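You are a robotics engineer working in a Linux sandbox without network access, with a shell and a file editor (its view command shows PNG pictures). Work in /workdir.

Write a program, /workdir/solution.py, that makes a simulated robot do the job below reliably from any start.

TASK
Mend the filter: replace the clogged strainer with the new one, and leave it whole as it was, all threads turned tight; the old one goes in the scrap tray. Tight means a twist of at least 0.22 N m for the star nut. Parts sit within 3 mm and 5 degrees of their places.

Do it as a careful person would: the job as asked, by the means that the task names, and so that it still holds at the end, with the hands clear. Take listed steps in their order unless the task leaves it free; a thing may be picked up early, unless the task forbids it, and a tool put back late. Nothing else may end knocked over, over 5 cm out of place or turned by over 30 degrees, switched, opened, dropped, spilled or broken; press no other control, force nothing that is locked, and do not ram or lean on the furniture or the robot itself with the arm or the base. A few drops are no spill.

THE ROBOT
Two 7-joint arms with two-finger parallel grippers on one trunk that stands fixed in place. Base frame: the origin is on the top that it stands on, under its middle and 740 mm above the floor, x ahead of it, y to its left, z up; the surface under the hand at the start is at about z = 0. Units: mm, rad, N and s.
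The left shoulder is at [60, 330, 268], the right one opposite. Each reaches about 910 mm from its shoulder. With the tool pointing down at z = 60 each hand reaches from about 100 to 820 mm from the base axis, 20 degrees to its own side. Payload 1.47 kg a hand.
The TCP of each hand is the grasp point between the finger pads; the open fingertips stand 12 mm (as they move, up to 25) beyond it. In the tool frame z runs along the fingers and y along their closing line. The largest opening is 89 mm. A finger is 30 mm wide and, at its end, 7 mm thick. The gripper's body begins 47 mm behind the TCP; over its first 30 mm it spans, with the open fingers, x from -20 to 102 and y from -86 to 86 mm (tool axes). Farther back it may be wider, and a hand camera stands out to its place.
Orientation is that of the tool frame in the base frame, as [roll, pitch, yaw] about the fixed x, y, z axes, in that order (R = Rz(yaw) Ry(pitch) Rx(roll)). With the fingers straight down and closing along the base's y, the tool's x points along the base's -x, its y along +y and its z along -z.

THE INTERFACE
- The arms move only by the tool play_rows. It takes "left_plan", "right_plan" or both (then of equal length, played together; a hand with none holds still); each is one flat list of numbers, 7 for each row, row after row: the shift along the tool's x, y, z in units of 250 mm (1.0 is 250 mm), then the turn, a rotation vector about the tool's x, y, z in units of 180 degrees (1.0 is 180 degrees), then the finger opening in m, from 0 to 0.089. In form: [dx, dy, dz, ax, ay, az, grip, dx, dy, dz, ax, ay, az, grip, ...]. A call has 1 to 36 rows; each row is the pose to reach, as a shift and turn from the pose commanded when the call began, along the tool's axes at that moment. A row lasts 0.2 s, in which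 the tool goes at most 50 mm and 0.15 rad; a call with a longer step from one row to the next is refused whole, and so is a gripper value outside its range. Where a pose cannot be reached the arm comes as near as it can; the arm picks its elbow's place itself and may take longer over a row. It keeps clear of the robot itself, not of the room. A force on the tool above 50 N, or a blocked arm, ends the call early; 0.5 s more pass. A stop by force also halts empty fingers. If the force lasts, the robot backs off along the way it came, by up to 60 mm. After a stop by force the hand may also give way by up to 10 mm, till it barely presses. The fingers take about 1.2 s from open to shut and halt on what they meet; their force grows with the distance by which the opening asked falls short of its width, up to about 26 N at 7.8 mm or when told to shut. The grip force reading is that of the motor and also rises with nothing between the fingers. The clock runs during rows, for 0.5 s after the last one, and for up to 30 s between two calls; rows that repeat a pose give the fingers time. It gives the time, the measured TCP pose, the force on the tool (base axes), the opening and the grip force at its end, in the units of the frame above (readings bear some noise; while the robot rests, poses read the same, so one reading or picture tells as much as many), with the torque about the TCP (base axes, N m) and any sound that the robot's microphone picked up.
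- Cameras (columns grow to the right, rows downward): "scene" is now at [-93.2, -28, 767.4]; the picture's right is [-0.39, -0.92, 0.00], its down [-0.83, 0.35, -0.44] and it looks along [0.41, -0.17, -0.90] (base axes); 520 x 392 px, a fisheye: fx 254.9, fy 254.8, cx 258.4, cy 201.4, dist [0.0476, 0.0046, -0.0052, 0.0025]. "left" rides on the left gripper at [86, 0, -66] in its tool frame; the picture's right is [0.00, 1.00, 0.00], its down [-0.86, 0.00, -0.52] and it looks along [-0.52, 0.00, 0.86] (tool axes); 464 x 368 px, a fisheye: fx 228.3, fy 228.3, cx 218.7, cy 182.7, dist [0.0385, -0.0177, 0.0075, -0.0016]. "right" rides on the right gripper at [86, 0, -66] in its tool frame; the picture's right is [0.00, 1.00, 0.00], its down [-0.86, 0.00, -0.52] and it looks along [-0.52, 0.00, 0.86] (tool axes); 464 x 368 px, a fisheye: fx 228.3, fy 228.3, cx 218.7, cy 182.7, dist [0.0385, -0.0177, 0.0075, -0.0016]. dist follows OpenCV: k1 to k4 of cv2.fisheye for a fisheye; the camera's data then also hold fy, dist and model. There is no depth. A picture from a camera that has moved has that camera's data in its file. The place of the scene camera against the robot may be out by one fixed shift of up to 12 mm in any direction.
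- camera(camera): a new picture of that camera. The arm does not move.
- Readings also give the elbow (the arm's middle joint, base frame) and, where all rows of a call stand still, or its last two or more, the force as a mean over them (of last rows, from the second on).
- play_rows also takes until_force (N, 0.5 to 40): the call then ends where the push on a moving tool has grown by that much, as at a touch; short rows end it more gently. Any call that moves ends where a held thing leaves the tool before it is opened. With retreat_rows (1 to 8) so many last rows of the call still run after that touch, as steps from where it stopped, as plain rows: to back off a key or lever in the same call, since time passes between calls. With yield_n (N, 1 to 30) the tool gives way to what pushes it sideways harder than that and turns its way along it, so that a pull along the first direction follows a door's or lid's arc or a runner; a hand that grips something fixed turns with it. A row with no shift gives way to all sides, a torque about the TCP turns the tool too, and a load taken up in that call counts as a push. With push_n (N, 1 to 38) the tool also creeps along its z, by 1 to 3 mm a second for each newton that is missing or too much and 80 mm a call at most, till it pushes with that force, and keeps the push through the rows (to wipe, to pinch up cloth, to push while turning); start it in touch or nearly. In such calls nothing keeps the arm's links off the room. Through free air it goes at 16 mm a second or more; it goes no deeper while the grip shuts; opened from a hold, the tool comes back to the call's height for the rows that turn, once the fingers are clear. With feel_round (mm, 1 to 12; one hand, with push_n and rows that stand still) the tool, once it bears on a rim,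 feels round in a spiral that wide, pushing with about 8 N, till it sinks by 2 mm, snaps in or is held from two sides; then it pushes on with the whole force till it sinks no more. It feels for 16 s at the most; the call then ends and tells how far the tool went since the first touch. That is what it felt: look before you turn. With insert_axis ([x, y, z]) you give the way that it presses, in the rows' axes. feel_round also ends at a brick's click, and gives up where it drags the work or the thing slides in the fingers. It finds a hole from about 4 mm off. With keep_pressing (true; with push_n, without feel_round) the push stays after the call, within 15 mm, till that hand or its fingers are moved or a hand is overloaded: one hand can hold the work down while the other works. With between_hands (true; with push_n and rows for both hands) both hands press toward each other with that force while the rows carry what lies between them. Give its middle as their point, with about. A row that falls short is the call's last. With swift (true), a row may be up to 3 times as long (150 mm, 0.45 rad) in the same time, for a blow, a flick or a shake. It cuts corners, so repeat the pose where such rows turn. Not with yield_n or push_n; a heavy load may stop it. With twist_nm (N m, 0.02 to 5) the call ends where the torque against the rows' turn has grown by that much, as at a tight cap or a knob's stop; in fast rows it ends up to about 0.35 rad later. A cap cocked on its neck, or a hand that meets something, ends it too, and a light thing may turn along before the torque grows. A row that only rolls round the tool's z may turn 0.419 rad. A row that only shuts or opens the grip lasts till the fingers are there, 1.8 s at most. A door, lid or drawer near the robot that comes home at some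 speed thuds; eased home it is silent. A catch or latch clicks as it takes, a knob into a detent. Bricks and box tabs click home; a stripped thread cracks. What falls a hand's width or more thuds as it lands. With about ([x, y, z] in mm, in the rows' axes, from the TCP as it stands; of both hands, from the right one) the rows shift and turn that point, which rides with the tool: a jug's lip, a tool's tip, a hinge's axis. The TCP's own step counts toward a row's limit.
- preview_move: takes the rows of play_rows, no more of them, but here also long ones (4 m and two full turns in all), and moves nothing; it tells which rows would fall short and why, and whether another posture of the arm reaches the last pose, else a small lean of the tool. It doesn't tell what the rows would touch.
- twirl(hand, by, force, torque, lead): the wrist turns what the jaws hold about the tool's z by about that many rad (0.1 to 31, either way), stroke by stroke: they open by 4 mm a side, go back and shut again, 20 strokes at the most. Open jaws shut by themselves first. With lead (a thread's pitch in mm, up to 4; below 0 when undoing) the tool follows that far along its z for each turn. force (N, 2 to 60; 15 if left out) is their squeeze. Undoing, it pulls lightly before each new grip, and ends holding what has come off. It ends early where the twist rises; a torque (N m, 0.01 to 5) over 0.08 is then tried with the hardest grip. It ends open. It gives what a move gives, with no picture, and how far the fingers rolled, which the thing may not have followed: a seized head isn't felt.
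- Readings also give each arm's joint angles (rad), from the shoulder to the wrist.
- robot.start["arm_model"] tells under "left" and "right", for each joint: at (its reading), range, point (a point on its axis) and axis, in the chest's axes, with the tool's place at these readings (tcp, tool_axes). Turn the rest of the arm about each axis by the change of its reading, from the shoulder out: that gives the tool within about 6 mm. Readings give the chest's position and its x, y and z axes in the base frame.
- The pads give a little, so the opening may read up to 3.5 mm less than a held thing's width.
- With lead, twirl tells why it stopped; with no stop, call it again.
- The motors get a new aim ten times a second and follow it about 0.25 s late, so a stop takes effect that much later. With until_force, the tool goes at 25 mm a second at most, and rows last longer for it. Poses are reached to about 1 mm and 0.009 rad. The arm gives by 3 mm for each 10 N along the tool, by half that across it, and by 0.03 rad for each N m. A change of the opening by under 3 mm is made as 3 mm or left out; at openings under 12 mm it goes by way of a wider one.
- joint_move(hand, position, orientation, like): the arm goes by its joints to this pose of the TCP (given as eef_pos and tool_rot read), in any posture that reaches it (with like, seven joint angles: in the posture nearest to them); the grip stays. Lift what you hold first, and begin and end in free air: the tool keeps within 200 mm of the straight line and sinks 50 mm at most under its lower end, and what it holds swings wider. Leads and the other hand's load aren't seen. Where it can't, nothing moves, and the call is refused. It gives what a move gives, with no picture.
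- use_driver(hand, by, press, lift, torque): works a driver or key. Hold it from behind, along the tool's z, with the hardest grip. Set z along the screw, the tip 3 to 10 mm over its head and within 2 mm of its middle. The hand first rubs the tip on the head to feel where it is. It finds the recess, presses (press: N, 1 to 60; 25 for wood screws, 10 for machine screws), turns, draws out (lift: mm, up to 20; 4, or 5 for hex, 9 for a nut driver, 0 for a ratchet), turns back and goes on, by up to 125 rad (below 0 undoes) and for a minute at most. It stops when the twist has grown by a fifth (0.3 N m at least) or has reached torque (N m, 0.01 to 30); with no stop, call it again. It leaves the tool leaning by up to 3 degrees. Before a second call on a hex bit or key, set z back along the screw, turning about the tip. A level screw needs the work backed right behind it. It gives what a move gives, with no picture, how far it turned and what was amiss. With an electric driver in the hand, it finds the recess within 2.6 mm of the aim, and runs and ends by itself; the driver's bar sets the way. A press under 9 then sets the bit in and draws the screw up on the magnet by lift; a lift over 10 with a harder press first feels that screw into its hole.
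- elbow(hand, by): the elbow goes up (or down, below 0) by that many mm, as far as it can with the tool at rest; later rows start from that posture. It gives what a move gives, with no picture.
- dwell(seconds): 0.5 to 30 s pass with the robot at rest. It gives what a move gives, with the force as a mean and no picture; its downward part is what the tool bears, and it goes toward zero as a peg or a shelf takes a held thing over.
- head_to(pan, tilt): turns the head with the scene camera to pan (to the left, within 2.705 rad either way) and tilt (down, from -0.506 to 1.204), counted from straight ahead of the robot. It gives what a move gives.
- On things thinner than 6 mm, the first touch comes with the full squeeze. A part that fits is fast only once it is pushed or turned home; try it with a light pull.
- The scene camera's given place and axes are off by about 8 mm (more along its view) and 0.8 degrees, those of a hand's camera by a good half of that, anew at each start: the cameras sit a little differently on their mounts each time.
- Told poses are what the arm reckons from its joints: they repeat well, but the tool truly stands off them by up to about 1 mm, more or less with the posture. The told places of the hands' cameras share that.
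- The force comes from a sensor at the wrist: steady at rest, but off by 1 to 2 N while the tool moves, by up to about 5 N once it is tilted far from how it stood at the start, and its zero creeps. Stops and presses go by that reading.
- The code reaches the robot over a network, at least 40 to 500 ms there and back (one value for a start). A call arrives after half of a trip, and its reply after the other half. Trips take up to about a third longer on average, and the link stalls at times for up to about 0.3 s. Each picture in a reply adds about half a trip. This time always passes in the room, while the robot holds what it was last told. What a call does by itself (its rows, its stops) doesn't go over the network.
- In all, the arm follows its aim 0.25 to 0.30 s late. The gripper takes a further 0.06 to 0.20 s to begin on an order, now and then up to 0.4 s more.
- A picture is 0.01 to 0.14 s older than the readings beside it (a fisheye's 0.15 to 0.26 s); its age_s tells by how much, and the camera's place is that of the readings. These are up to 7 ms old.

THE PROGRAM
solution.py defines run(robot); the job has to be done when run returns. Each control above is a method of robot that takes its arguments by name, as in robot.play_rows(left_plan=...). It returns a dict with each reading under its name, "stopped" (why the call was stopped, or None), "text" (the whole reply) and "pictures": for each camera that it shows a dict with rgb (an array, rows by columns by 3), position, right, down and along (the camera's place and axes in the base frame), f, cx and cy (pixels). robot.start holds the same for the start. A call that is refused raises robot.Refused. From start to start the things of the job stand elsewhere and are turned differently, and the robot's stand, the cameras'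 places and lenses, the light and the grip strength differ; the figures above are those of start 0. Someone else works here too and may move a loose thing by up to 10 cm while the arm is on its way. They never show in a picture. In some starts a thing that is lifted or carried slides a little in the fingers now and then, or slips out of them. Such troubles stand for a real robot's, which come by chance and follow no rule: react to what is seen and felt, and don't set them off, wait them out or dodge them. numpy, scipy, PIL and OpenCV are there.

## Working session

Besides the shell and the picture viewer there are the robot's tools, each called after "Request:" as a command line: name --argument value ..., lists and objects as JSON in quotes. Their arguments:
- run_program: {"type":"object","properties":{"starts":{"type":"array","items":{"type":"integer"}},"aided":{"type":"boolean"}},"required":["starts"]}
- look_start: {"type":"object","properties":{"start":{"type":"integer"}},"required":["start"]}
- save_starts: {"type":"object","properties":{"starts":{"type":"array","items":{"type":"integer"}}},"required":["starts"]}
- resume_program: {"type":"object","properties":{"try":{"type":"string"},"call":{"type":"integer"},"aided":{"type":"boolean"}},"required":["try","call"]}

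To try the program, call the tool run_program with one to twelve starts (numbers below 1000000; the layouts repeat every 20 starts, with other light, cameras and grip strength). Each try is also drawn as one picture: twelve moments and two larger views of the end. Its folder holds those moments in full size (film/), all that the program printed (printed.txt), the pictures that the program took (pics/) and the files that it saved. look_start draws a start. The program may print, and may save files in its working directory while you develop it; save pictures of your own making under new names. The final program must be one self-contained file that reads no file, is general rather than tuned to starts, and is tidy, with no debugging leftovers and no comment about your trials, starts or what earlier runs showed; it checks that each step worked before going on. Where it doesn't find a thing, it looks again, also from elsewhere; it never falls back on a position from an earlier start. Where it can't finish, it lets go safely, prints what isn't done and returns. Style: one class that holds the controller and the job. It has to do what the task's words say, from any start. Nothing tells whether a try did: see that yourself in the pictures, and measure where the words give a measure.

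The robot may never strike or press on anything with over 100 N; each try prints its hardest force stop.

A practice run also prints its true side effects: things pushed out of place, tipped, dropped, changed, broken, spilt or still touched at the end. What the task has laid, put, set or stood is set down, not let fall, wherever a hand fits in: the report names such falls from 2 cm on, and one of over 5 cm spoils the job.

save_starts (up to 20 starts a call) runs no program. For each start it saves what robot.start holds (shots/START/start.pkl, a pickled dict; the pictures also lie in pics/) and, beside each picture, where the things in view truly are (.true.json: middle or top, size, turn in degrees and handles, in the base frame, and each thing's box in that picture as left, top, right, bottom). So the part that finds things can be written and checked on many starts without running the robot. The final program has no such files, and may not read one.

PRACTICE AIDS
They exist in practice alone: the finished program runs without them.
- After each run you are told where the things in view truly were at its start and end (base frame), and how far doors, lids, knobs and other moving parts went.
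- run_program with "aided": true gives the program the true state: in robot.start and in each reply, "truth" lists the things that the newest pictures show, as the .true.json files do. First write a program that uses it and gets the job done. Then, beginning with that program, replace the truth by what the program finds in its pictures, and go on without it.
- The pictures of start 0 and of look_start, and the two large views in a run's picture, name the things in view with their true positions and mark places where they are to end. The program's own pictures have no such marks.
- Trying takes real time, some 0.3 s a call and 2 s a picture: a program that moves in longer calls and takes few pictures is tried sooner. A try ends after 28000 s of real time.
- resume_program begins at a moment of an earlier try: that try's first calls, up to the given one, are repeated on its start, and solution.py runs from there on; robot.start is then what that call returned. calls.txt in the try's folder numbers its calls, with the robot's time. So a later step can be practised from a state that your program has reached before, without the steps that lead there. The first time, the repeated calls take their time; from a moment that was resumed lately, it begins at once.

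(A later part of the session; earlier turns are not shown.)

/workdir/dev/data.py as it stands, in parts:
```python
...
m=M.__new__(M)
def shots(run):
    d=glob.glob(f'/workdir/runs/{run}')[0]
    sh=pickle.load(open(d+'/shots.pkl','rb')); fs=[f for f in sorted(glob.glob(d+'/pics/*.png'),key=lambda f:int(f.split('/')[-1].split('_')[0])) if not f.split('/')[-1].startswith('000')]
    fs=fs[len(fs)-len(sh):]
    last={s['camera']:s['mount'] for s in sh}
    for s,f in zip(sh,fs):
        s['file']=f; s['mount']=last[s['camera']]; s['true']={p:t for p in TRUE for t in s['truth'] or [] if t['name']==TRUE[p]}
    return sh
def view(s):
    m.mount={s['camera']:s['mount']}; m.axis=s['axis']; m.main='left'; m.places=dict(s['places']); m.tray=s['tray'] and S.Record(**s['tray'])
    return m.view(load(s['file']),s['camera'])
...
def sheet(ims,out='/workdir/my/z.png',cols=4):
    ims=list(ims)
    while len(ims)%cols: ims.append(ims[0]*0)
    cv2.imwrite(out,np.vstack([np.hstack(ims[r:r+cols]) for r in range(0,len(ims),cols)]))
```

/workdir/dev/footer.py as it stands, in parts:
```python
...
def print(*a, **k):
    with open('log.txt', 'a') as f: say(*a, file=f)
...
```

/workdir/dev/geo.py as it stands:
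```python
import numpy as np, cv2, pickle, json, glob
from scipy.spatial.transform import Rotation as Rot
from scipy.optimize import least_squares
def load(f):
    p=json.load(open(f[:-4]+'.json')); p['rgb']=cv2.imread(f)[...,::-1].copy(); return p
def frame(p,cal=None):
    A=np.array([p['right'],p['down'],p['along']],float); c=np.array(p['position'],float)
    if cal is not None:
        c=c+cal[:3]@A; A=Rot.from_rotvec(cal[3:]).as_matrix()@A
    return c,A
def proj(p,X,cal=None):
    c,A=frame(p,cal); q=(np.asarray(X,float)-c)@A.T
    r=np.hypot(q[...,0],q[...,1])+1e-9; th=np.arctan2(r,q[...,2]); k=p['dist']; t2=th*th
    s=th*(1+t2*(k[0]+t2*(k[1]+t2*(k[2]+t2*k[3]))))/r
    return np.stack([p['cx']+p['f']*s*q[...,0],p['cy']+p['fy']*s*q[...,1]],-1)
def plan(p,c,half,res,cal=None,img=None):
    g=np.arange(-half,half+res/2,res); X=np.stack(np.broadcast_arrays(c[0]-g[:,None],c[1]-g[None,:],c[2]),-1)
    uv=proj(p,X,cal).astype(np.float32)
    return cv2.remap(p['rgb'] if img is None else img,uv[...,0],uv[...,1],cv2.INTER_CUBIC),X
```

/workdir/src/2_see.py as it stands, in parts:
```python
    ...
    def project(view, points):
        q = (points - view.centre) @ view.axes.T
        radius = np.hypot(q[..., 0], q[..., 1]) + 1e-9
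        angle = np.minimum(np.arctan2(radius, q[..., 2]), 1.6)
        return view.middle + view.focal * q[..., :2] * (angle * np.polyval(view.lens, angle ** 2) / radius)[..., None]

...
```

View /workdir/my/z.png

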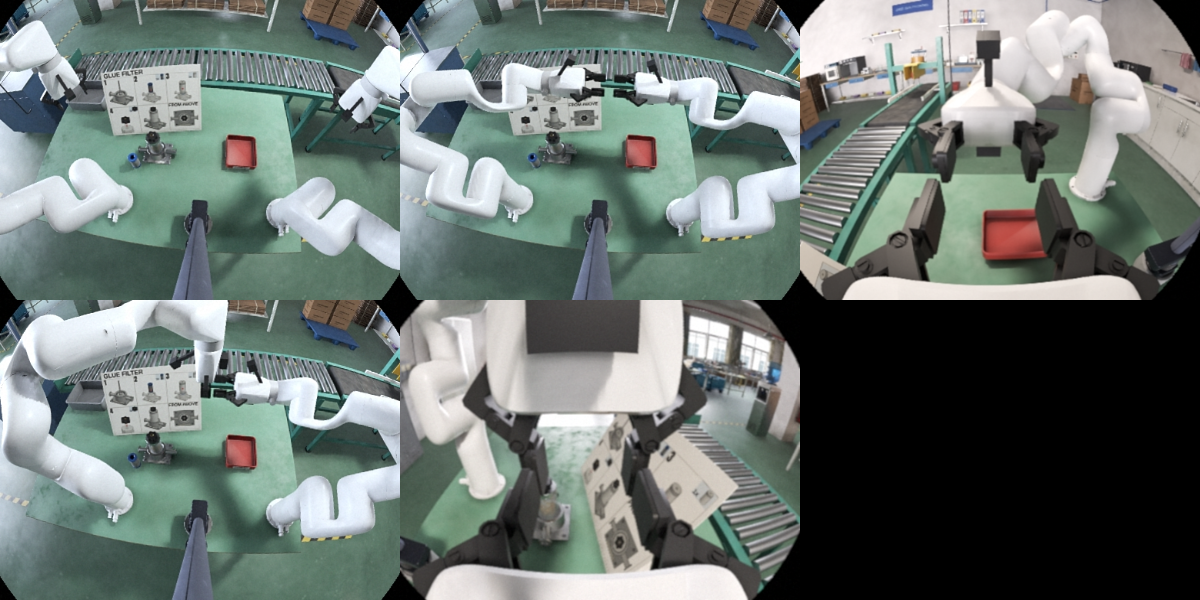

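```bash
cd /workdir && python3 - <<'P'
import sys; sys.path.insert(0,'dev')
from data import *
sh=shots('017_start2')
print(sh[-1]['truth'])
ims=[]
def crop(v,c,half=75):
    c=np.clip(m.project(v,np.array(c,float)).astype(int),0,460)
    im=cv2.copyMakeBorder(np.ascontiguousarray(v.picture['rgb'][...,::-1]),200,300,200,300,0)[c[1]+200-half:c[1]+200+half,c[0]+200-half:c[0]+200+half]
    return cv2.resize(im,(300,300),interpolation=cv2.INTER_CUBIC)[::-1,::-1]
for s in sh:
    if s['n'] in (238,243,246,104,111,116):
        v=view(s); part='dome' if s['n']>200 else 'nut'
        ims.append(crop(v,s['true'][part]['centre']))
for n in (237,252):
  im=cv2.imread(f'runs/008_start0/pics/{n}_left.png'); ims.append(cv2.resize(im,(378,300))[::-1,::-1][:,39:339])
sheet(ims)
P
```

```text
[{'name': 'strainer', 'centre': [290.0, 100.0, 76.0], 'size': [38.0, 38.0, 72.0], 'yaw': -57.0, 'tilt': 0, 'foot_top_z': [40.0, 112.0]}, {'name': 'filter dome', 'centre': [300.0, -70.0, 45.0], 'size': [56.0, 56.0, 90.0], 'yaw': 44.0, 'tilt': 180, 'foot_top_z': [0.0, 90.0]}, {'name': 'star nut', 'centre': [50.0, -69.0, 9.0], 'size': [40.0, 40.0, 18.0], 'yaw': 129.0, 'tilt': 0, 'foot_top_z': [0.0, 18.0]}, {'name': 'clogged strainer', 'centre': [325.0, -256.0, 40.0], 'size': [38.0, 38.0, 72.0], 'yaw': -103.0, 'tilt': 0, 'foot_top_z': [4.0, 76.0]}, {'name': 'scrap', 'top': [320.0, -260.0, 4.0], 'size': [124.0, 144.0], 'yaw': -90.0}, {'name': 'scrap tray', 'centre': [320.0, -260.0, 18.0], 'size': [130.0, 150.0, 35.0], 'yaw': -90.0, 'tilt': 0, 'foot_top_z': [0.0, 35.0]}, {'name': 'leaflet', 'centre': [548.0, 149.0, 133.0], 'size': [420.0, 193.0, 265.0], 'yaw': -96.0, 'tilt': 0, 'foot_top_z': [0.0, 265.0]}, {'name': 'parts tub', 'centre': [600.0, 550.0, 35.0], 'size': [170.0, 240.0, 70.0], 'yaw': -3.0, 'tilt':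 0, 'foot_top_z': [0.0, 70.0]}]
```

View /workdir/my/z.png

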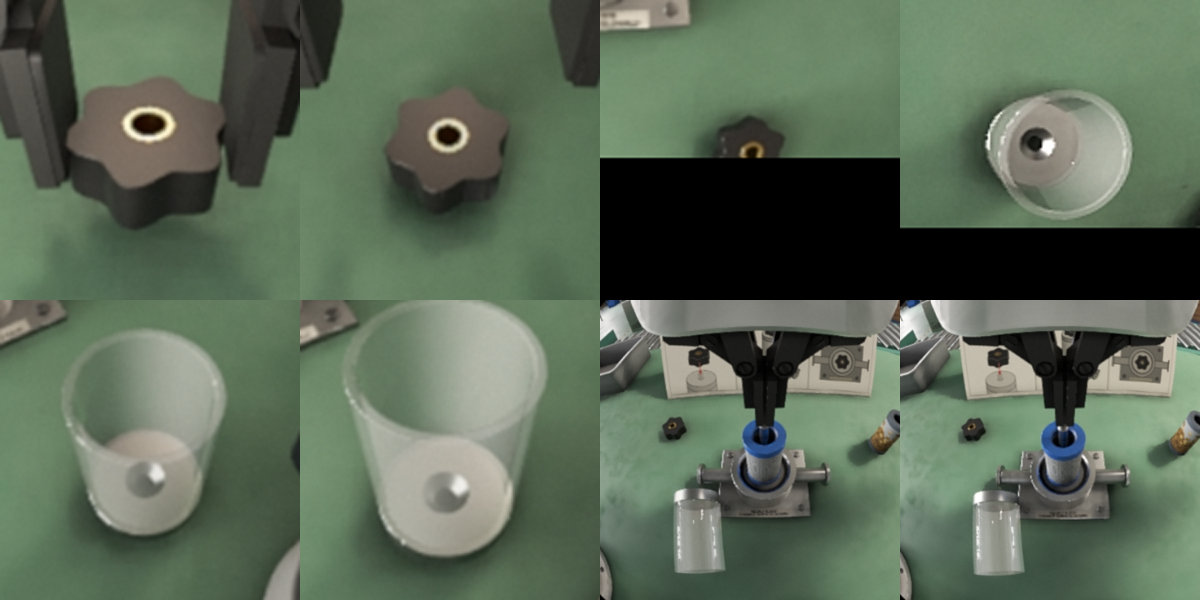

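```bash
cd /workdir && for r in 016_start0 017_start0 017_start1; do echo == $r; sed -n '/TIGHTEN/,$p' runs/$r/log.txt | cut -c1-150 | tail -19; done; grep -n "twirl\|twist_nm" dev/e*.py | cut -c1-170 | head -20
```

```text
== 016_start0
== 017_start0
#272 t=451     regrip [240.    49.7  161.    -0.01  -0.     0.  ] [-4.1  1.4  4.4] [0.01, -0.05, 0.02] (240 50 142 t0 y-123)
#274 t=459     regrip [240.2  49.9 159.6  -0.   -0.    0. ] [ 0.6 -1.   0.2] [0.07, -0.01, -0.05] (240 50 141 t0 y8)
#276 t=467     regrip [239.5   49.8  159.1   -0.01  -0.    -0.  ] [-3.9  1.1  4.2] [-0.03, -0.04, 0.01] (240 50 140 t0 y138)
#278 t=476     regrip [240.    49.8  158.1   -0.01  -0.     0.  ] [-0.8  0.8  4.2] [0.25, -0.06, 0.01] (240 50 139 t0 y-91)
   #280 t=482.8 stopped: stopped in row 6 (left hand): the torque grew by the amount asked; the commanded pose is now the measured one | 
#281 t=484     regrip [239.7   49.9  157.7    2.92  -0.    -0.  ] [-1.3  2.2  2.2] [-0.16, -0.11, 0.01] (240 50 139 t0 y-149)
   #283 t=491.6 stopped: stopped in row 12 (left hand): the torque grew by the amount asked; the commanded pose is now the measured one | 
#292 t=502   twist -0.023 yaw 1.118 (240 50 139 t0 y168) 23.1
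#301 t=512   twist -0.014 yaw 1.069 (240 50 139 t0 y166) 22.9
#310 t=522   twist 0.104 yaw 1.023 (240 50 139 t0 y164) 23.1
#319 t=531   twist 0.151 yaw 0.974 (240 50 139 t0 y162) 23.3
#328 t=541   twist 0.166 yaw 0.924 (240 50 139 t0 y160) 23.1
#337 t=551   twist 0.264 yaw 0.877 (240 50 139 t0 y158) 24.0
#346 t=560   twist 0.251 yaw 0.829 (240 50 139 t0 y157) 24.7
#355 t=570   twist 0.235 yaw 0.775 (240 50 139 t0 y157) 25.2
#364 t=580   twist 0.184 yaw 0.721 (240 50 139 t0 y156) 25.5
torque 0.18375
#369 t=584   watch nut l [240.47  49.07 139.25] 0.5 filter true (240 50 139 t0 y156) moved 7.8 [(0.47, 0.86), (0.94, 0.96)]
#370 t=588 END {'nut': '(240 50 139 t0 y156)', 'dome': '(241 50 85 t0 y-90)', 'new': '(240 50 76 t0 y-90)', 'old': '(269 -303 40 t0 y-106)'}
== 017_start1
#293 t=509     regrip [291.    99.2  160.3   -0.01   0.    -0.  ] [0.7 0.6 0.4] [-0.01, -0.06, 0.01] (290 100 143 t0 y107)
#295 t=518     regrip [290.6  99.4 159.9  -0.   -0.    0. ] [-0.9  4.7  1.2] [-0.37, 0.01, 0.05] (290 100 142 t0 y-123)
#297 t=526     regrip [291.2   99.4  159.2   -0.01   0.    -0.  ] [-1.2  0.3  1.1] [-0.14, -0.02, 0.04] (290 100 141 t0 y8)
#299 t=535     regrip [291.4   99.3  158.2   -0.01  -0.    -0.  ] [-0.2 -0.2  0.5] [0.07, -0.03, -0.03] (290 100 140 t0 y138)
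#301 t=543     regrip [291.    99.5  157.6   -0.01   0.    -0.  ] [0.2 4.4 0.4] [0.03, -0.02, 0.04] (290 100 139 t0 y-92)
   #303 t=550.5 stopped: stopped in row 6 (left hand): the torque grew by the amount asked; the commanded pose is now the measured one | 
#304 t=552     regrip [290.9   99.2  157.9    2.91  -0.    -0.  ] [-0.3  0.5  1.2] [-0.07, 0.05, 0.04] (290 100 139 t0 y-179)
   #306 t=556.9 stopped: stopped in row 3 (left hand): the torque grew by the amount asked; the commanded pose is now the measured one | 
#315 t=568   twist 0.029 yaw 1.660 (290 100 139 t0 y168) 28.1
#324 t=579   twist 0.178 yaw 1.611 (290 100 139 t0 y166) 27.6
#333 t=591   twist 0.022 yaw 1.557 (290 100 139 t0 y164) 27.9
#342 t=601   twist 0.100 yaw 1.510 (290 100 139 t0 y162) 28.1
#351 t=612   twist 0.089 yaw 1.463 (290 100 139 t0 y160) 27.9
#360 t=624   twist 0.220 yaw 1.413 (290 100 139 t0 y157) 27.8
#369 t=634   twist 0.265 yaw 1.367 (290 100 139 t0 y155) 27.4
#378 t=645   twist 0.318 yaw 1.322 (290 100 139 t0 y153) 27.5
torque 0.3175
#382 t=649   watch nut l [291.43  99.66 139.18] 0.3 filter true (290 100 139 t0 y153) moved 7.8 [(0.46, 0.82), (0.89, 0.89)]
#383 t=654 END {'nut': '(290 100 139 t0 y153)', 'dome': '(289 100 85 t0 y-91)', 'new': '(290 99 76 t0 y26)', 'old': '(328 -251 40 t0 y-96)'}
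dev/e2.py:21:        c.last = robot.twirl(hand=h, by=-31, force=30, lead=-1.25)
dev/e3.py:9:        c.last = robot.twirl(hand=h, by=-31, force=30, lead=-1.5)
dev/e3.py:10:        c.show(h, 'twirl'); print(c.last['text'].split('head pan')[1]); gap = c.last['left_finger_gap']; c.cmd[h] = c.pose(h); c.pic(h); tr(c, 'star nut')
dev/e7.py:16:            big(-4.0, 10, lead=0.8, twist_nm=0.15)
dev/e7.py:18:            print(e); big(-4.0, 10, twist_nm=0.15); c.play(h, [([0, 0, 0.8], [0, 0, 0], 0)])
dev/e7.py:25:        spin(-0.3, 3, twist_nm=0.1); c.show(h, 'fine %d' % k)
dev/e8.py:16:    c.last = robot.twirl(hand=h, by=3, force=30, lead=1.25, torque=0.3); c.show(h, 'twirl', q=True); c.extra(); c.tr('star nut')
dev/e9.py:18:        spin(-1.2, 30, twist_nm=tw); print(tw, yaw(), c.last['left_torque'], c.last['stopped'])
dev/e9.py:19:        spin(-0.6, 15, twist_nm=tw); print(tw, yaw(), c.last['left_torque'], c.last['stopped'])
dev/e9.py:21:    c.last = robot.twirl(hand=h, by=3, force=60, lead=1.25, torque=0.35); c.show(h, 'twirl'); c.extra(); print(yaw())
dev/e9.py:22:    c.last = robot.twirl(hand=h, by=3, force=60, lead=1.25, torque=0.35); c.show(h, 'twirl'); c.extra(); print(yaw())
dev/e9.py:23:    c.last = robot.twirl(hand=h, by=1, force=60, lead=1.25, torque=0.5); c.show(h, 'twirl'); c.extra(); print(yaw())sed: can't read runs/016_start0/log.txt: No such file or directory
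```

```bash
cd /workdir && cat dev/e9.py | cut -c1-200; for r in 010 011 012 013; do echo == $r; tail -22 runs/${r}_start0/printed.txt | cut -c1-190; done
```

```text
def run(robot):
    c = Ctl(robot)
    h = 'left'
    def spin(a, n, lead=0, hold=0, **kw):
        c.play(h, [([0, 0, lead * i / n], [0, 0, -a * i / n], c.grip[h]) for i in list(range(1, n + 1)) + [n] * hold], **kw)
    def yaw():
        return [t['yaw'] for t in c.last['truth'] if t['name'] == 'star nut']
    def regrip():
        c.play(h, [([0, 0, 0], [0, 0, 0], 50)]); c.play(h, [([0, 0, 0], [0, 0, 0], 0)])
    spin(0.35, 3); regrip()
    for k in range(15):
        spin(-0.052, 1); T = [c.last['left_torque'][2]]
        for i in range(7):
            c.last = robot.dwell(seconds=0.5); T.append(c.last['left_torque'][2])
        print(yaw(), c.last['left_tool_rot'][2], T, round(np.mean(T), 3))
    for tw in (0.1, 0.2, 0.3):
        spin(1.0, 3); regrip(); print('from', yaw())
        spin(-1.2, 30, twist_nm=tw); print(tw, yaw(), c.last['left_torque'], c.last['stopped'])
        spin(-0.6, 15, twist_nm=tw); print(tw, yaw(), c.last['left_torque'], c.last['stopped'])
    spin(1.0, 3)
    c.last = robot.twirl(hand=h, by=3, force=60, lead=1.25, torque=0.35); c.show(h, 'twirl'); c.extra(); print(yaw())
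    c.last = robot.twirl(hand=h, by=3, force=60, lead=1.25, torque=0.35); c.show(h, 'twirl'); c.extra(); print(yaw())
    c.last = robot.twirl(hand=h, by=1, force=60, lead=1.25, torque=0.5); c.show(h, 'twirl'); c.extra(); print(yaw())
== 010
 back t 440.5 [240.0, 49.6, 164.2] [-3.14, 0.0, 0.859] F [0.02, -0.05, 0.42] T [0.01, 0.0, -0.02] gap 39.5 25.6 [0.291, -0.49, 0.684, 2.599, 0.37, 0.969, 1.557] 
cw 5 t 444.4 [240.2, 49.9, 163.0] [-3.141, 0.002, 3.136] F [2.34, -1.29, 0.6] T [0.1, -0.05, 0.02] gap 39.5 25.7 [0.991, -0.384, 0.009, 2.618, 0.002, 0.906, -2.15] 
   truth [('star nut', [240.0, 50.0, 142.0], 126.0, 0)]
 back t 448.9 [239.9, 49.8, 162.6] [3.14, 0.002, 0.859] F [0.76, -0.71, 0.28] T [-0.02, -0.03, 0.01] gap 38.8 25.7 [0.293, -0.49, 0.682, 2.604, 0.374, 0.962, 1.555] 
cw 6 t 451.9 [240.5, 49.9, 161.8] [-3.139, 0.003, 3.14] F [2.44, -1.35, 0.37] T [-0.02, -0.1, -0.01] gap 38.8 25.9 [0.988, -0.382, 0.014, 2.62, 0.002, 0.901, -2.147] 
   truth [('star nut', [240.0, 50.0, 141.0], -104.0, 0)]
 back t 456.7 [240.3, 50.0, 161.8] [-3.142, -0.001, 0.862] F [1.47, -0.68, 0.11] T [0.0, -0.02, -0.03] gap 39.5 26.0 [0.291, -0.489, 0.686, 2.606, 0.372, 0.96, 1.56] 
cw 7 t 460.5 [239.9, 50.0, 161.1] [3.141, -0.002, 3.14] F [-0.22, 0.35, 0.58] T [-0.07, -0.06, -0.05] gap 39.5 26.1 [0.99, -0.379, 0.01, 2.618, 0.005, 0.902, -2.149] 
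   truth [('star nut', [240.0, 50.0, 140.0], 27.0, 0)]
 back t 465.5 [239.7, 49.8, 161.3] [3.138, 0.002, 0.861] F [-0.11, 0.14, 0.48] T [-0.04, -0.06, -0.01] gap 39.5 24.8 [0.297, -0.489, 0.684, 2.609, 0.374, 0.955, 1.559] 
cw 8 t 469.4 [240.3, 49.8, 160.4] [3.136, -0.002, 3.138] F [2.4, -1.16, 0.25] T [0.03, 0.01, 0.01] gap 39.5 25.1 [0.986, -0.374, 0.012, 2.615, 0.003, 0.904, -2.149] 
   truth [('star nut', [240.0, 50.0, 139.0], 157.0, 0)]
 back t 473.8 [239.9, 49.8, 160.3] [-3.14, -0.004, 0.86] F [1.13, -0.66, 0.17] T [0.03, -0.05, 0.01] gap 38.8 25.6 [0.291, -0.483, 0.689, 2.606, 0.367, 0.956, 1.564] 
   truth [('star nut', [240.0, 50.0, 139.0], 157.0, 0)]
fine 0 t 475.6 [240.0, 49.8, 160.3] [-3.138, 0.0, 0.56] F [0.38, -0.03, 0.58] T [-0.02, 0.02, 0.0] gap 38.8 25.9  
fine 1 t 477.2 [239.9, 49.8, 160.2] [-3.138, -0.002, 0.258] F [2.3, -1.34, 0.45] T [0.03, -0.03, 0.02] gap 38.8 25.9  
fine 2 t 478.9 [239.9, 49.8, 160.2] [-3.138, -0.004, -0.037] F [0.17, 0.19, 0.59] T [-0.06, -0.08, -0.05] gap 38.8 26.1  
fine 3 t 481.3 [239.9, 49.9, 160.1] [-3.138, -0.004, -0.346] F [2.98, -0.97, 0.06] T [-0.02, -0.09, 0.0] gap 38.8 25.9  
fine 4 t 482.9 [240.0, 49.8, 160.0] [-3.138, 0.002, -0.641] F [-0.13, 0.12, 0.4] T [0.05, -0.19, -0.03] gap 38.8 25.7  
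fine 5 t 484.1 [239.9, 49.9, 160.0] [-3.14, -0.002, -0.81] F [-0.7, -0.5, 0.2] T [0.26, -0.49, -0.04] gap 38.8 26.0  stopped in row 3 (left hand): the torque grew by the amount asked; the
stopped in row 3 (left hand): the torque grew by the amount asked; the commanded pose is now the measured one
   truth [('star nut', [240.0, 50.0, 139.0], 61.0, 0)]
== 011
undo 1 t 515.6 [240.2, 49.9, 160.4] [-3.138, 0.002, -1.579] F [0.23, 0.07, 0.39] T [-0.09, 0.08, -0.51] gap 39.2 25.5  
   truth [('star nut', [240.0, 50.0, 139.0], 38.0, 0)]
undo 2 t 517.1 [240.2, 49.9, 160.4] [-3.14, 0.002, -1.562] F [0.25, 0.2, 0.45] T [0.08, -0.28, -0.25] gap 39.5 26.1  
   truth [('star nut', [240.0, 50.0, 139.0], 39.0, 0)]
undo 3 t 518.5 [240.3, 49.7, 160.4] [-3.14, 0.003, -1.541] F [0.02, 0.34, 0.18] T [-0.1, 0.18, -0.41] gap 39.5 26.1  
   truth [('star nut', [240.0, 50.0, 139.0], 39.0, 0)]
undo 4 t 520.0 [240.3, 49.7, 160.3] [-3.14, 0.004, -1.524] F [-0.09, 0.48, 0.14] T [0.03, -0.09, -0.29] gap 39.5 26.1  
   truth [('star nut', [240.0, 50.0, 139.0], 39.0, 0)]
undo 5 t 521.4 [240.3, 49.6, 160.3] [-3.14, 0.005, -1.502] F [0.0, 0.2, 0.17] T [-0.08, 0.07, -0.51] gap 39.5 26.2  
   truth [('star nut', [240.0, 50.0, 139.0], 39.0, 0)]
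undo 6 t 522.8 [240.2, 49.5, 160.3] [-3.138, 0.001, -1.476] F [-0.12, 0.09, 0.12] T [0.11, -0.22, -0.23] gap 39.5 25.7  
   truth [('star nut', [240.0, 50.0, 139.0], 40.0, 0)]
undo 7 t 524.3 [240.3, 49.5, 160.2] [-3.138, 0.002, -1.459] F [-0.02, 0.15, 0.1] T [-0.03, 0.12, -0.49] gap 39.5 26.1  
   truth [('star nut', [240.0, 50.0, 139.0], 40.0, 0)]
undo 8 t 525.7 [240.3, 49.4, 160.2] [-3.138, 0.002, -1.438] F [0.2, 0.06, 0.14] T [0.02, -0.09, -0.42] gap 39.5 25.4  
   truth [('star nut', [240.0, 50.0, 139.0], 40.0, 0)]
undo 9 t 527.1 [240.1, 49.4, 160.2] [-3.14, 0.002, -1.419] F [0.02, 0.33, 0.12] T [0.02, -0.23, -0.31] gap 40.0 25.9  
   truth [('star nut', [240.0, 50.0, 139.0], 40.0, 0)]
undo t 528.9 [240.3, 49.8, 160.2] [-3.138, -0.004, -0.41] F [-0.15, -0.19, 0.36] T [0.1, 0.05, -0.03] gap 38.5 26.0  
twirl t 542.3 [240.3, 49.6, 159.9] [-3.138, -0.007, -0.924] F [-0.38, 0.45, 0.25] T [-0.03, -0.08, -0.02] gap 58.0 0.1 [0.621, -0.407, 0.374, 2.621, 0.182, 0.904, -0.068] the twist at the wr
   >> ['fingers rolled: 0.349\nstrokes: 2\nstopped: the twist at the wrist rose to the torque asked for']
   truth [('star nut', [240.0, 50.0, 139.0], 51.0, 0)]
== 012
[45.0] -1.077 [0.37, -0.02, -0.09, 0.16, -0.09, -0.14, 0.4, 0.19] 0.098
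[42.0] -1.127 [0.72, 0.62, -0.03, -0.09, 0.46, -0.1, -0.15, 0.47] 0.237
[40.0] -1.18 [0.51, 0.6, 0.2, -0.05, 0.45, 0.08, 0.43, -0.02] 0.275
[39.0] -1.232 [0.63, 0.34, 0.52, 0.03, 0.34, 0.41, 0.18, -0.01] 0.305
from [91.0]
0.1 [62.0] [-0.44, 0.33, -0.03] stopped in row 14 (left hand): the torque grew by the amount asked; the commanded pose is now the measured one
0.1 [61.0] [0.23, -0.17, -0.13] stopped in row 2 (left hand): the torque grew by the amount asked; the commanded pose is now the measured one
from [118.0]
0.2 [58.0] [0.41, -0.51, 0.03] stopped in row 28 (left hand): the torque grew by the amount asked; the commanded pose is now the measured one
0.2 [57.0] [-0.19, 0.31, -0.25] stopped in row 3 (left hand): the torque grew by the amount asked; the commanded pose is now the measured one
from [115.0]
0.3 [55.0] [0.33, -0.47, -0.04] stopped in row 27 (left hand): the torque grew by the amount asked; the commanded pose is now the measured one
0.3 [54.0] [0.11, -0.1, -0.26] stopped in row 3 (left hand): the torque grew by the amount asked; the commanded pose is now the measured one
twirl t 666.9 [240.3, 49.8, 159.6] [3.14, -0.009, -0.45] F [0.02, 0.32, 0.08] T [-0.05, 0.0, -0.01] gap 58.0 0.1  the twist at the wrist rose to the torque asked for
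   >> ['fingers rolled: 0.942\nstrokes: 2\nstopped: the twist at the wrist rose to the torque asked for']
[49.0]
twirl t 680.7 [240.7, 49.5, 159.4] [3.141, -0.011, -0.518] F [-0.13, 0.43, -0.29] T [-0.05, -0.04, -0.01] gap 58.0 0.0  the twist at the wrist rose to the torque asked for
   >> ['fingers rolled: 0.0\nstrokes: 2\nstopped: the twist at the wrist rose to the torque asked for']
[45.0]
twirl t 694.4 [241.3, 49.2, 159.2] [3.141, -0.011, -0.525] F [-0.52, 0.18, -0.21] T [-0.02, -0.14, 0.0] gap 58.0 0.0  the twist at the wrist rose to the torque asked for
   >> ['fingers rolled: 0.0\nstrokes: 2\nstopped: the twist at the wrist rose to the torque asked for']
[44.0]
== 013
[-82.0] -3.007 [-0.02, -0.02, -0.01, 0.0, -0.01, -0.01] -0.012
[-80.0] -2.965 [-0.04, -0.03, -0.03, -0.03, -0.03, -0.03] -0.032
[-77.0] -2.918 [-0.02, -0.02, -0.01, -0.02, -0.02, -0.02] -0.018
[-75.0] -2.871 [-0.04, 0.0, -0.01, 0.0, -0.01, 0.0] -0.01
[-72.0] -2.829 [-0.04, -0.03, -0.03, -0.03, -0.03, -0.03] -0.032
[-69.0] -2.782 [-0.03, -0.02, -0.01, -0.01, -0.01, -0.01] -0.015
[-67.0] -2.738 [-0.02, 0.0, -0.02, -0.01, 0.0, -0.02] -0.012
[-65.0] -2.697 [-0.03, -0.02, -0.02, -0.03, -0.02, -0.02] -0.023
[-62.0] -2.648 [-0.03, -0.01, 0.0, 0.0, 0.0, -0.01] -0.008
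[-59.0] -2.604 [-0.03, -0.01, -0.01, -0.01, -0.01, -0.01] -0.013
[-60.0] -2.618 [0.02, 0.0, 0.0, -0.01] 0.002
[-63.0] -2.674 [0.02, 0.02, 0.02, 0.01] 0.017
[-67.0] -2.735 [0.03, 0.01, 0.0, 0.0] 0.01
[-71.0] -2.8 [0.02, 0.01, 0.01, 0.01] 0.012
[-74.0] -2.857 [0.04, 0.01, 0.02, 0.01] 0.02
[-77.0] -2.913 [0.03, 0.02, 0.02, 0.01] 0.02
[-80.0] -2.972 [0.03, 0.02, 0.02, 0.01] 0.02
[-84.0] -3.033 [0.03, 0.01, 0.02, 0.02] 0.02
[-88.0] -3.1 [0.06, 0.01, -0.04, -0.01] 0.005
[-91.0] 3.131 [-0.07, 0.05, 0.09, -0.08] -0.003
[-94.0] 3.068 [-0.02, -0.03, -0.05, 0.04] -0.015
[-97.0] 3.012 [0.33, 0.27, 0.01, -0.07] 0.135
```

```bash
cd /workdir && cat dev/e8.py | cut -c1-170; head -42 runs/011_start0/printed.txt | python3 -c "
import sys,re
L=sys.stdin.read().split('\n')
for a,b in zip(L[::2],L[1::2]):
    print(re.sub(r'\[2[34]\d.*?\] ','',a)[:110], b.split('],')[-1][:8])"; head -14 runs/012_start0/printed.txt | cut -c1-120
```

```text
def run(robot):
    c = Ctl(robot)
    h = 'left'
    def spin(a, n, lead=0, hold=3, **kw):
        c.play(h, [([0, 0, lead * i / n], [0, 0, -a * i / n], c.grip[h]) for i in list(range(1, n + 1)) + [n] * hold], **kw)
    for k in range(10):
        spin(-0.02, 1); c.show(h, 'fine %d' % k); c.tr('star nut'); c.extra()
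    for k in range(4):
        spin(-0.15, 3); c.show(h, 'more %d' % k); c.tr('star nut'); c.extra()
    c.last = robot.dwell(seconds=1); c.show(h, 'dwell'); c.extra()
    c.play(h, [([0, 0, 0], [0, 0, 0], 52)] * 3); c.show(h, 'open')
    c.play(h, [([0, 0, 0], [0, 0, 0], 0)] * 3); c.show(h, 'shut')
    for k in range(10):
        spin(0.02, 1); c.show(h, 'undo %d' % k); c.tr('star nut')
    spin(1.0, 3); c.show(h, 'undo')
    c.last = robot.twirl(hand=h, by=3, force=30, lead=1.25, torque=0.3); c.show(h, 'twirl', q=True); c.extra(); c.tr('star nut')
fine 0 t 485.6 [-3.14, -0.002, -0.829] F [-0.49, 0.17, 0.71] T [-0.28, 0.41, -0.08] gap 38.8 26.3    60.0, 0
   >> [] fine 1 t
   truth [('star nut', [240.0, 50.0, 139.0], 59.0, 0)]    >> []
fine 2 t 488.4 [-3.138, -0.004, -0.869] F [-0.41, 0.41, 0.48] T [0.15, -0.39, 0.24] gap 38.8 26.1    57.0, 0
   >> [] fine 3 t
   truth [('star nut', [240.0, 50.0, 139.0], 56.0, 0)]    >> []
fine 4 t 491.3 [-3.138, -0.004, -0.907] F [-0.25, 0.27, 0.5] T [-0.3, 0.47, -0.12] gap 38.8 26.2    55.0, 0
   >> [] fine 5 t
   truth [('star nut', [240.0, 50.0, 139.0], 54.0, 0)]    >> []
fine 6 t 494.2 [-3.138, -0.003, -0.943] F [-0.84, 0.02, 0.71] T [0.05, -0.18, -0.03] gap 38.8 25.4    53.0, 0
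   >> [] fine 7 t
   truth [('star nut', [240.0, 50.0, 139.0], 51.0, 0)]    >> []
fine 8 t 497.8 [-3.14, -0.004, -0.984] F [-0.17, -0.45, 0.08] T [-0.17, 0.27, 0.15] gap 38.8 26.0    50.0, 0
   >> [] fine 9 t
   truth [('star nut', [240.0, 50.0, 139.0], 49.0, 0)]    >> []
more 0 t 501.1 [3.141, -0.004, -1.141] F [-0.77, -0.4, -0.04] T [-0.21, 0.4, 0.32] gap 38.8 25.7    42.0, 0
   >> [] more 1 t
   truth [('star nut', [240.0, 50.0, 139.0], 38.0, 0)]    >> []
more 2 t 504.7 [-3.14, 0.0, -1.449] F [-0.29, 0.65, 0.22] T [0.0, 0.09, 0.28] gap 40.0 25.6    38.0, 0
   >> [] more 3 t
   truth [('star nut', [240.0, 50.0, 139.0], 38.0, 0)]    >> []
[78.0] -0.51 [-0.03, -0.02, -0.02, -0.01, -0.01, -0.02, 0.0, -0.03] -0.018
[75.0] -0.562 [0.02, 0.01, 0.01, 0.0, 0.01, -0.05, -0.02, 0.0] -0.002
[72.0] -0.612 [0.0, 0.01, 0.01, 0.01, 0.02, 0.02, 0.02, 0.02] 0.014
[69.0] -0.665 [0.02, 0.0, 0.01, 0.01, 0.01, 0.01, 0.01, 0.0] 0.009
[66.0] -0.716 [0.01, -0.01, -0.02, -0.02, -0.01, -0.01, -0.01, -0.01] -0.01
[62.0] -0.771 [0.07, -0.11, -0.08, 0.05, 0.07, 0.08, 0.08, 0.02] 0.022
[59.0] -0.822 [0.12, 0.15, 0.15, -0.12, -0.12, 0.15, 0.16, 0.12] 0.076
[56.0] -0.874 [-0.06, -0.24, 0.16, 0.27, -0.22, 0.27, -0.25, 0.02] -0.006
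[53.0] -0.923 [0.17, -0.19, 0.25, 0.19, -0.13, 0.19, 0.28, 0.09] 0.106
[50.0] -0.979 [0.27, -0.19, -0.2, 0.13, -0.11, -0.22, -0.23, 0.3] -0.031
[47.0] -1.028 [0.56, 0.4, 0.4, 0.39, -0.07, -0.2, -0.22, -0.07] 0.149
[45.0] -1.077 [0.37, -0.02, -0.09, 0.16, -0.09, -0.14, 0.4, 0.19] 0.098
[42.0] -1.127 [0.72, 0.62, -0.03, -0.09, 0.46, -0.1, -0.15, 0.47] 0.237
[40.0] -1.18 [0.51, 0.6, 0.2, -0.05, 0.45, 0.08, 0.43, -0.02] 0.275
```

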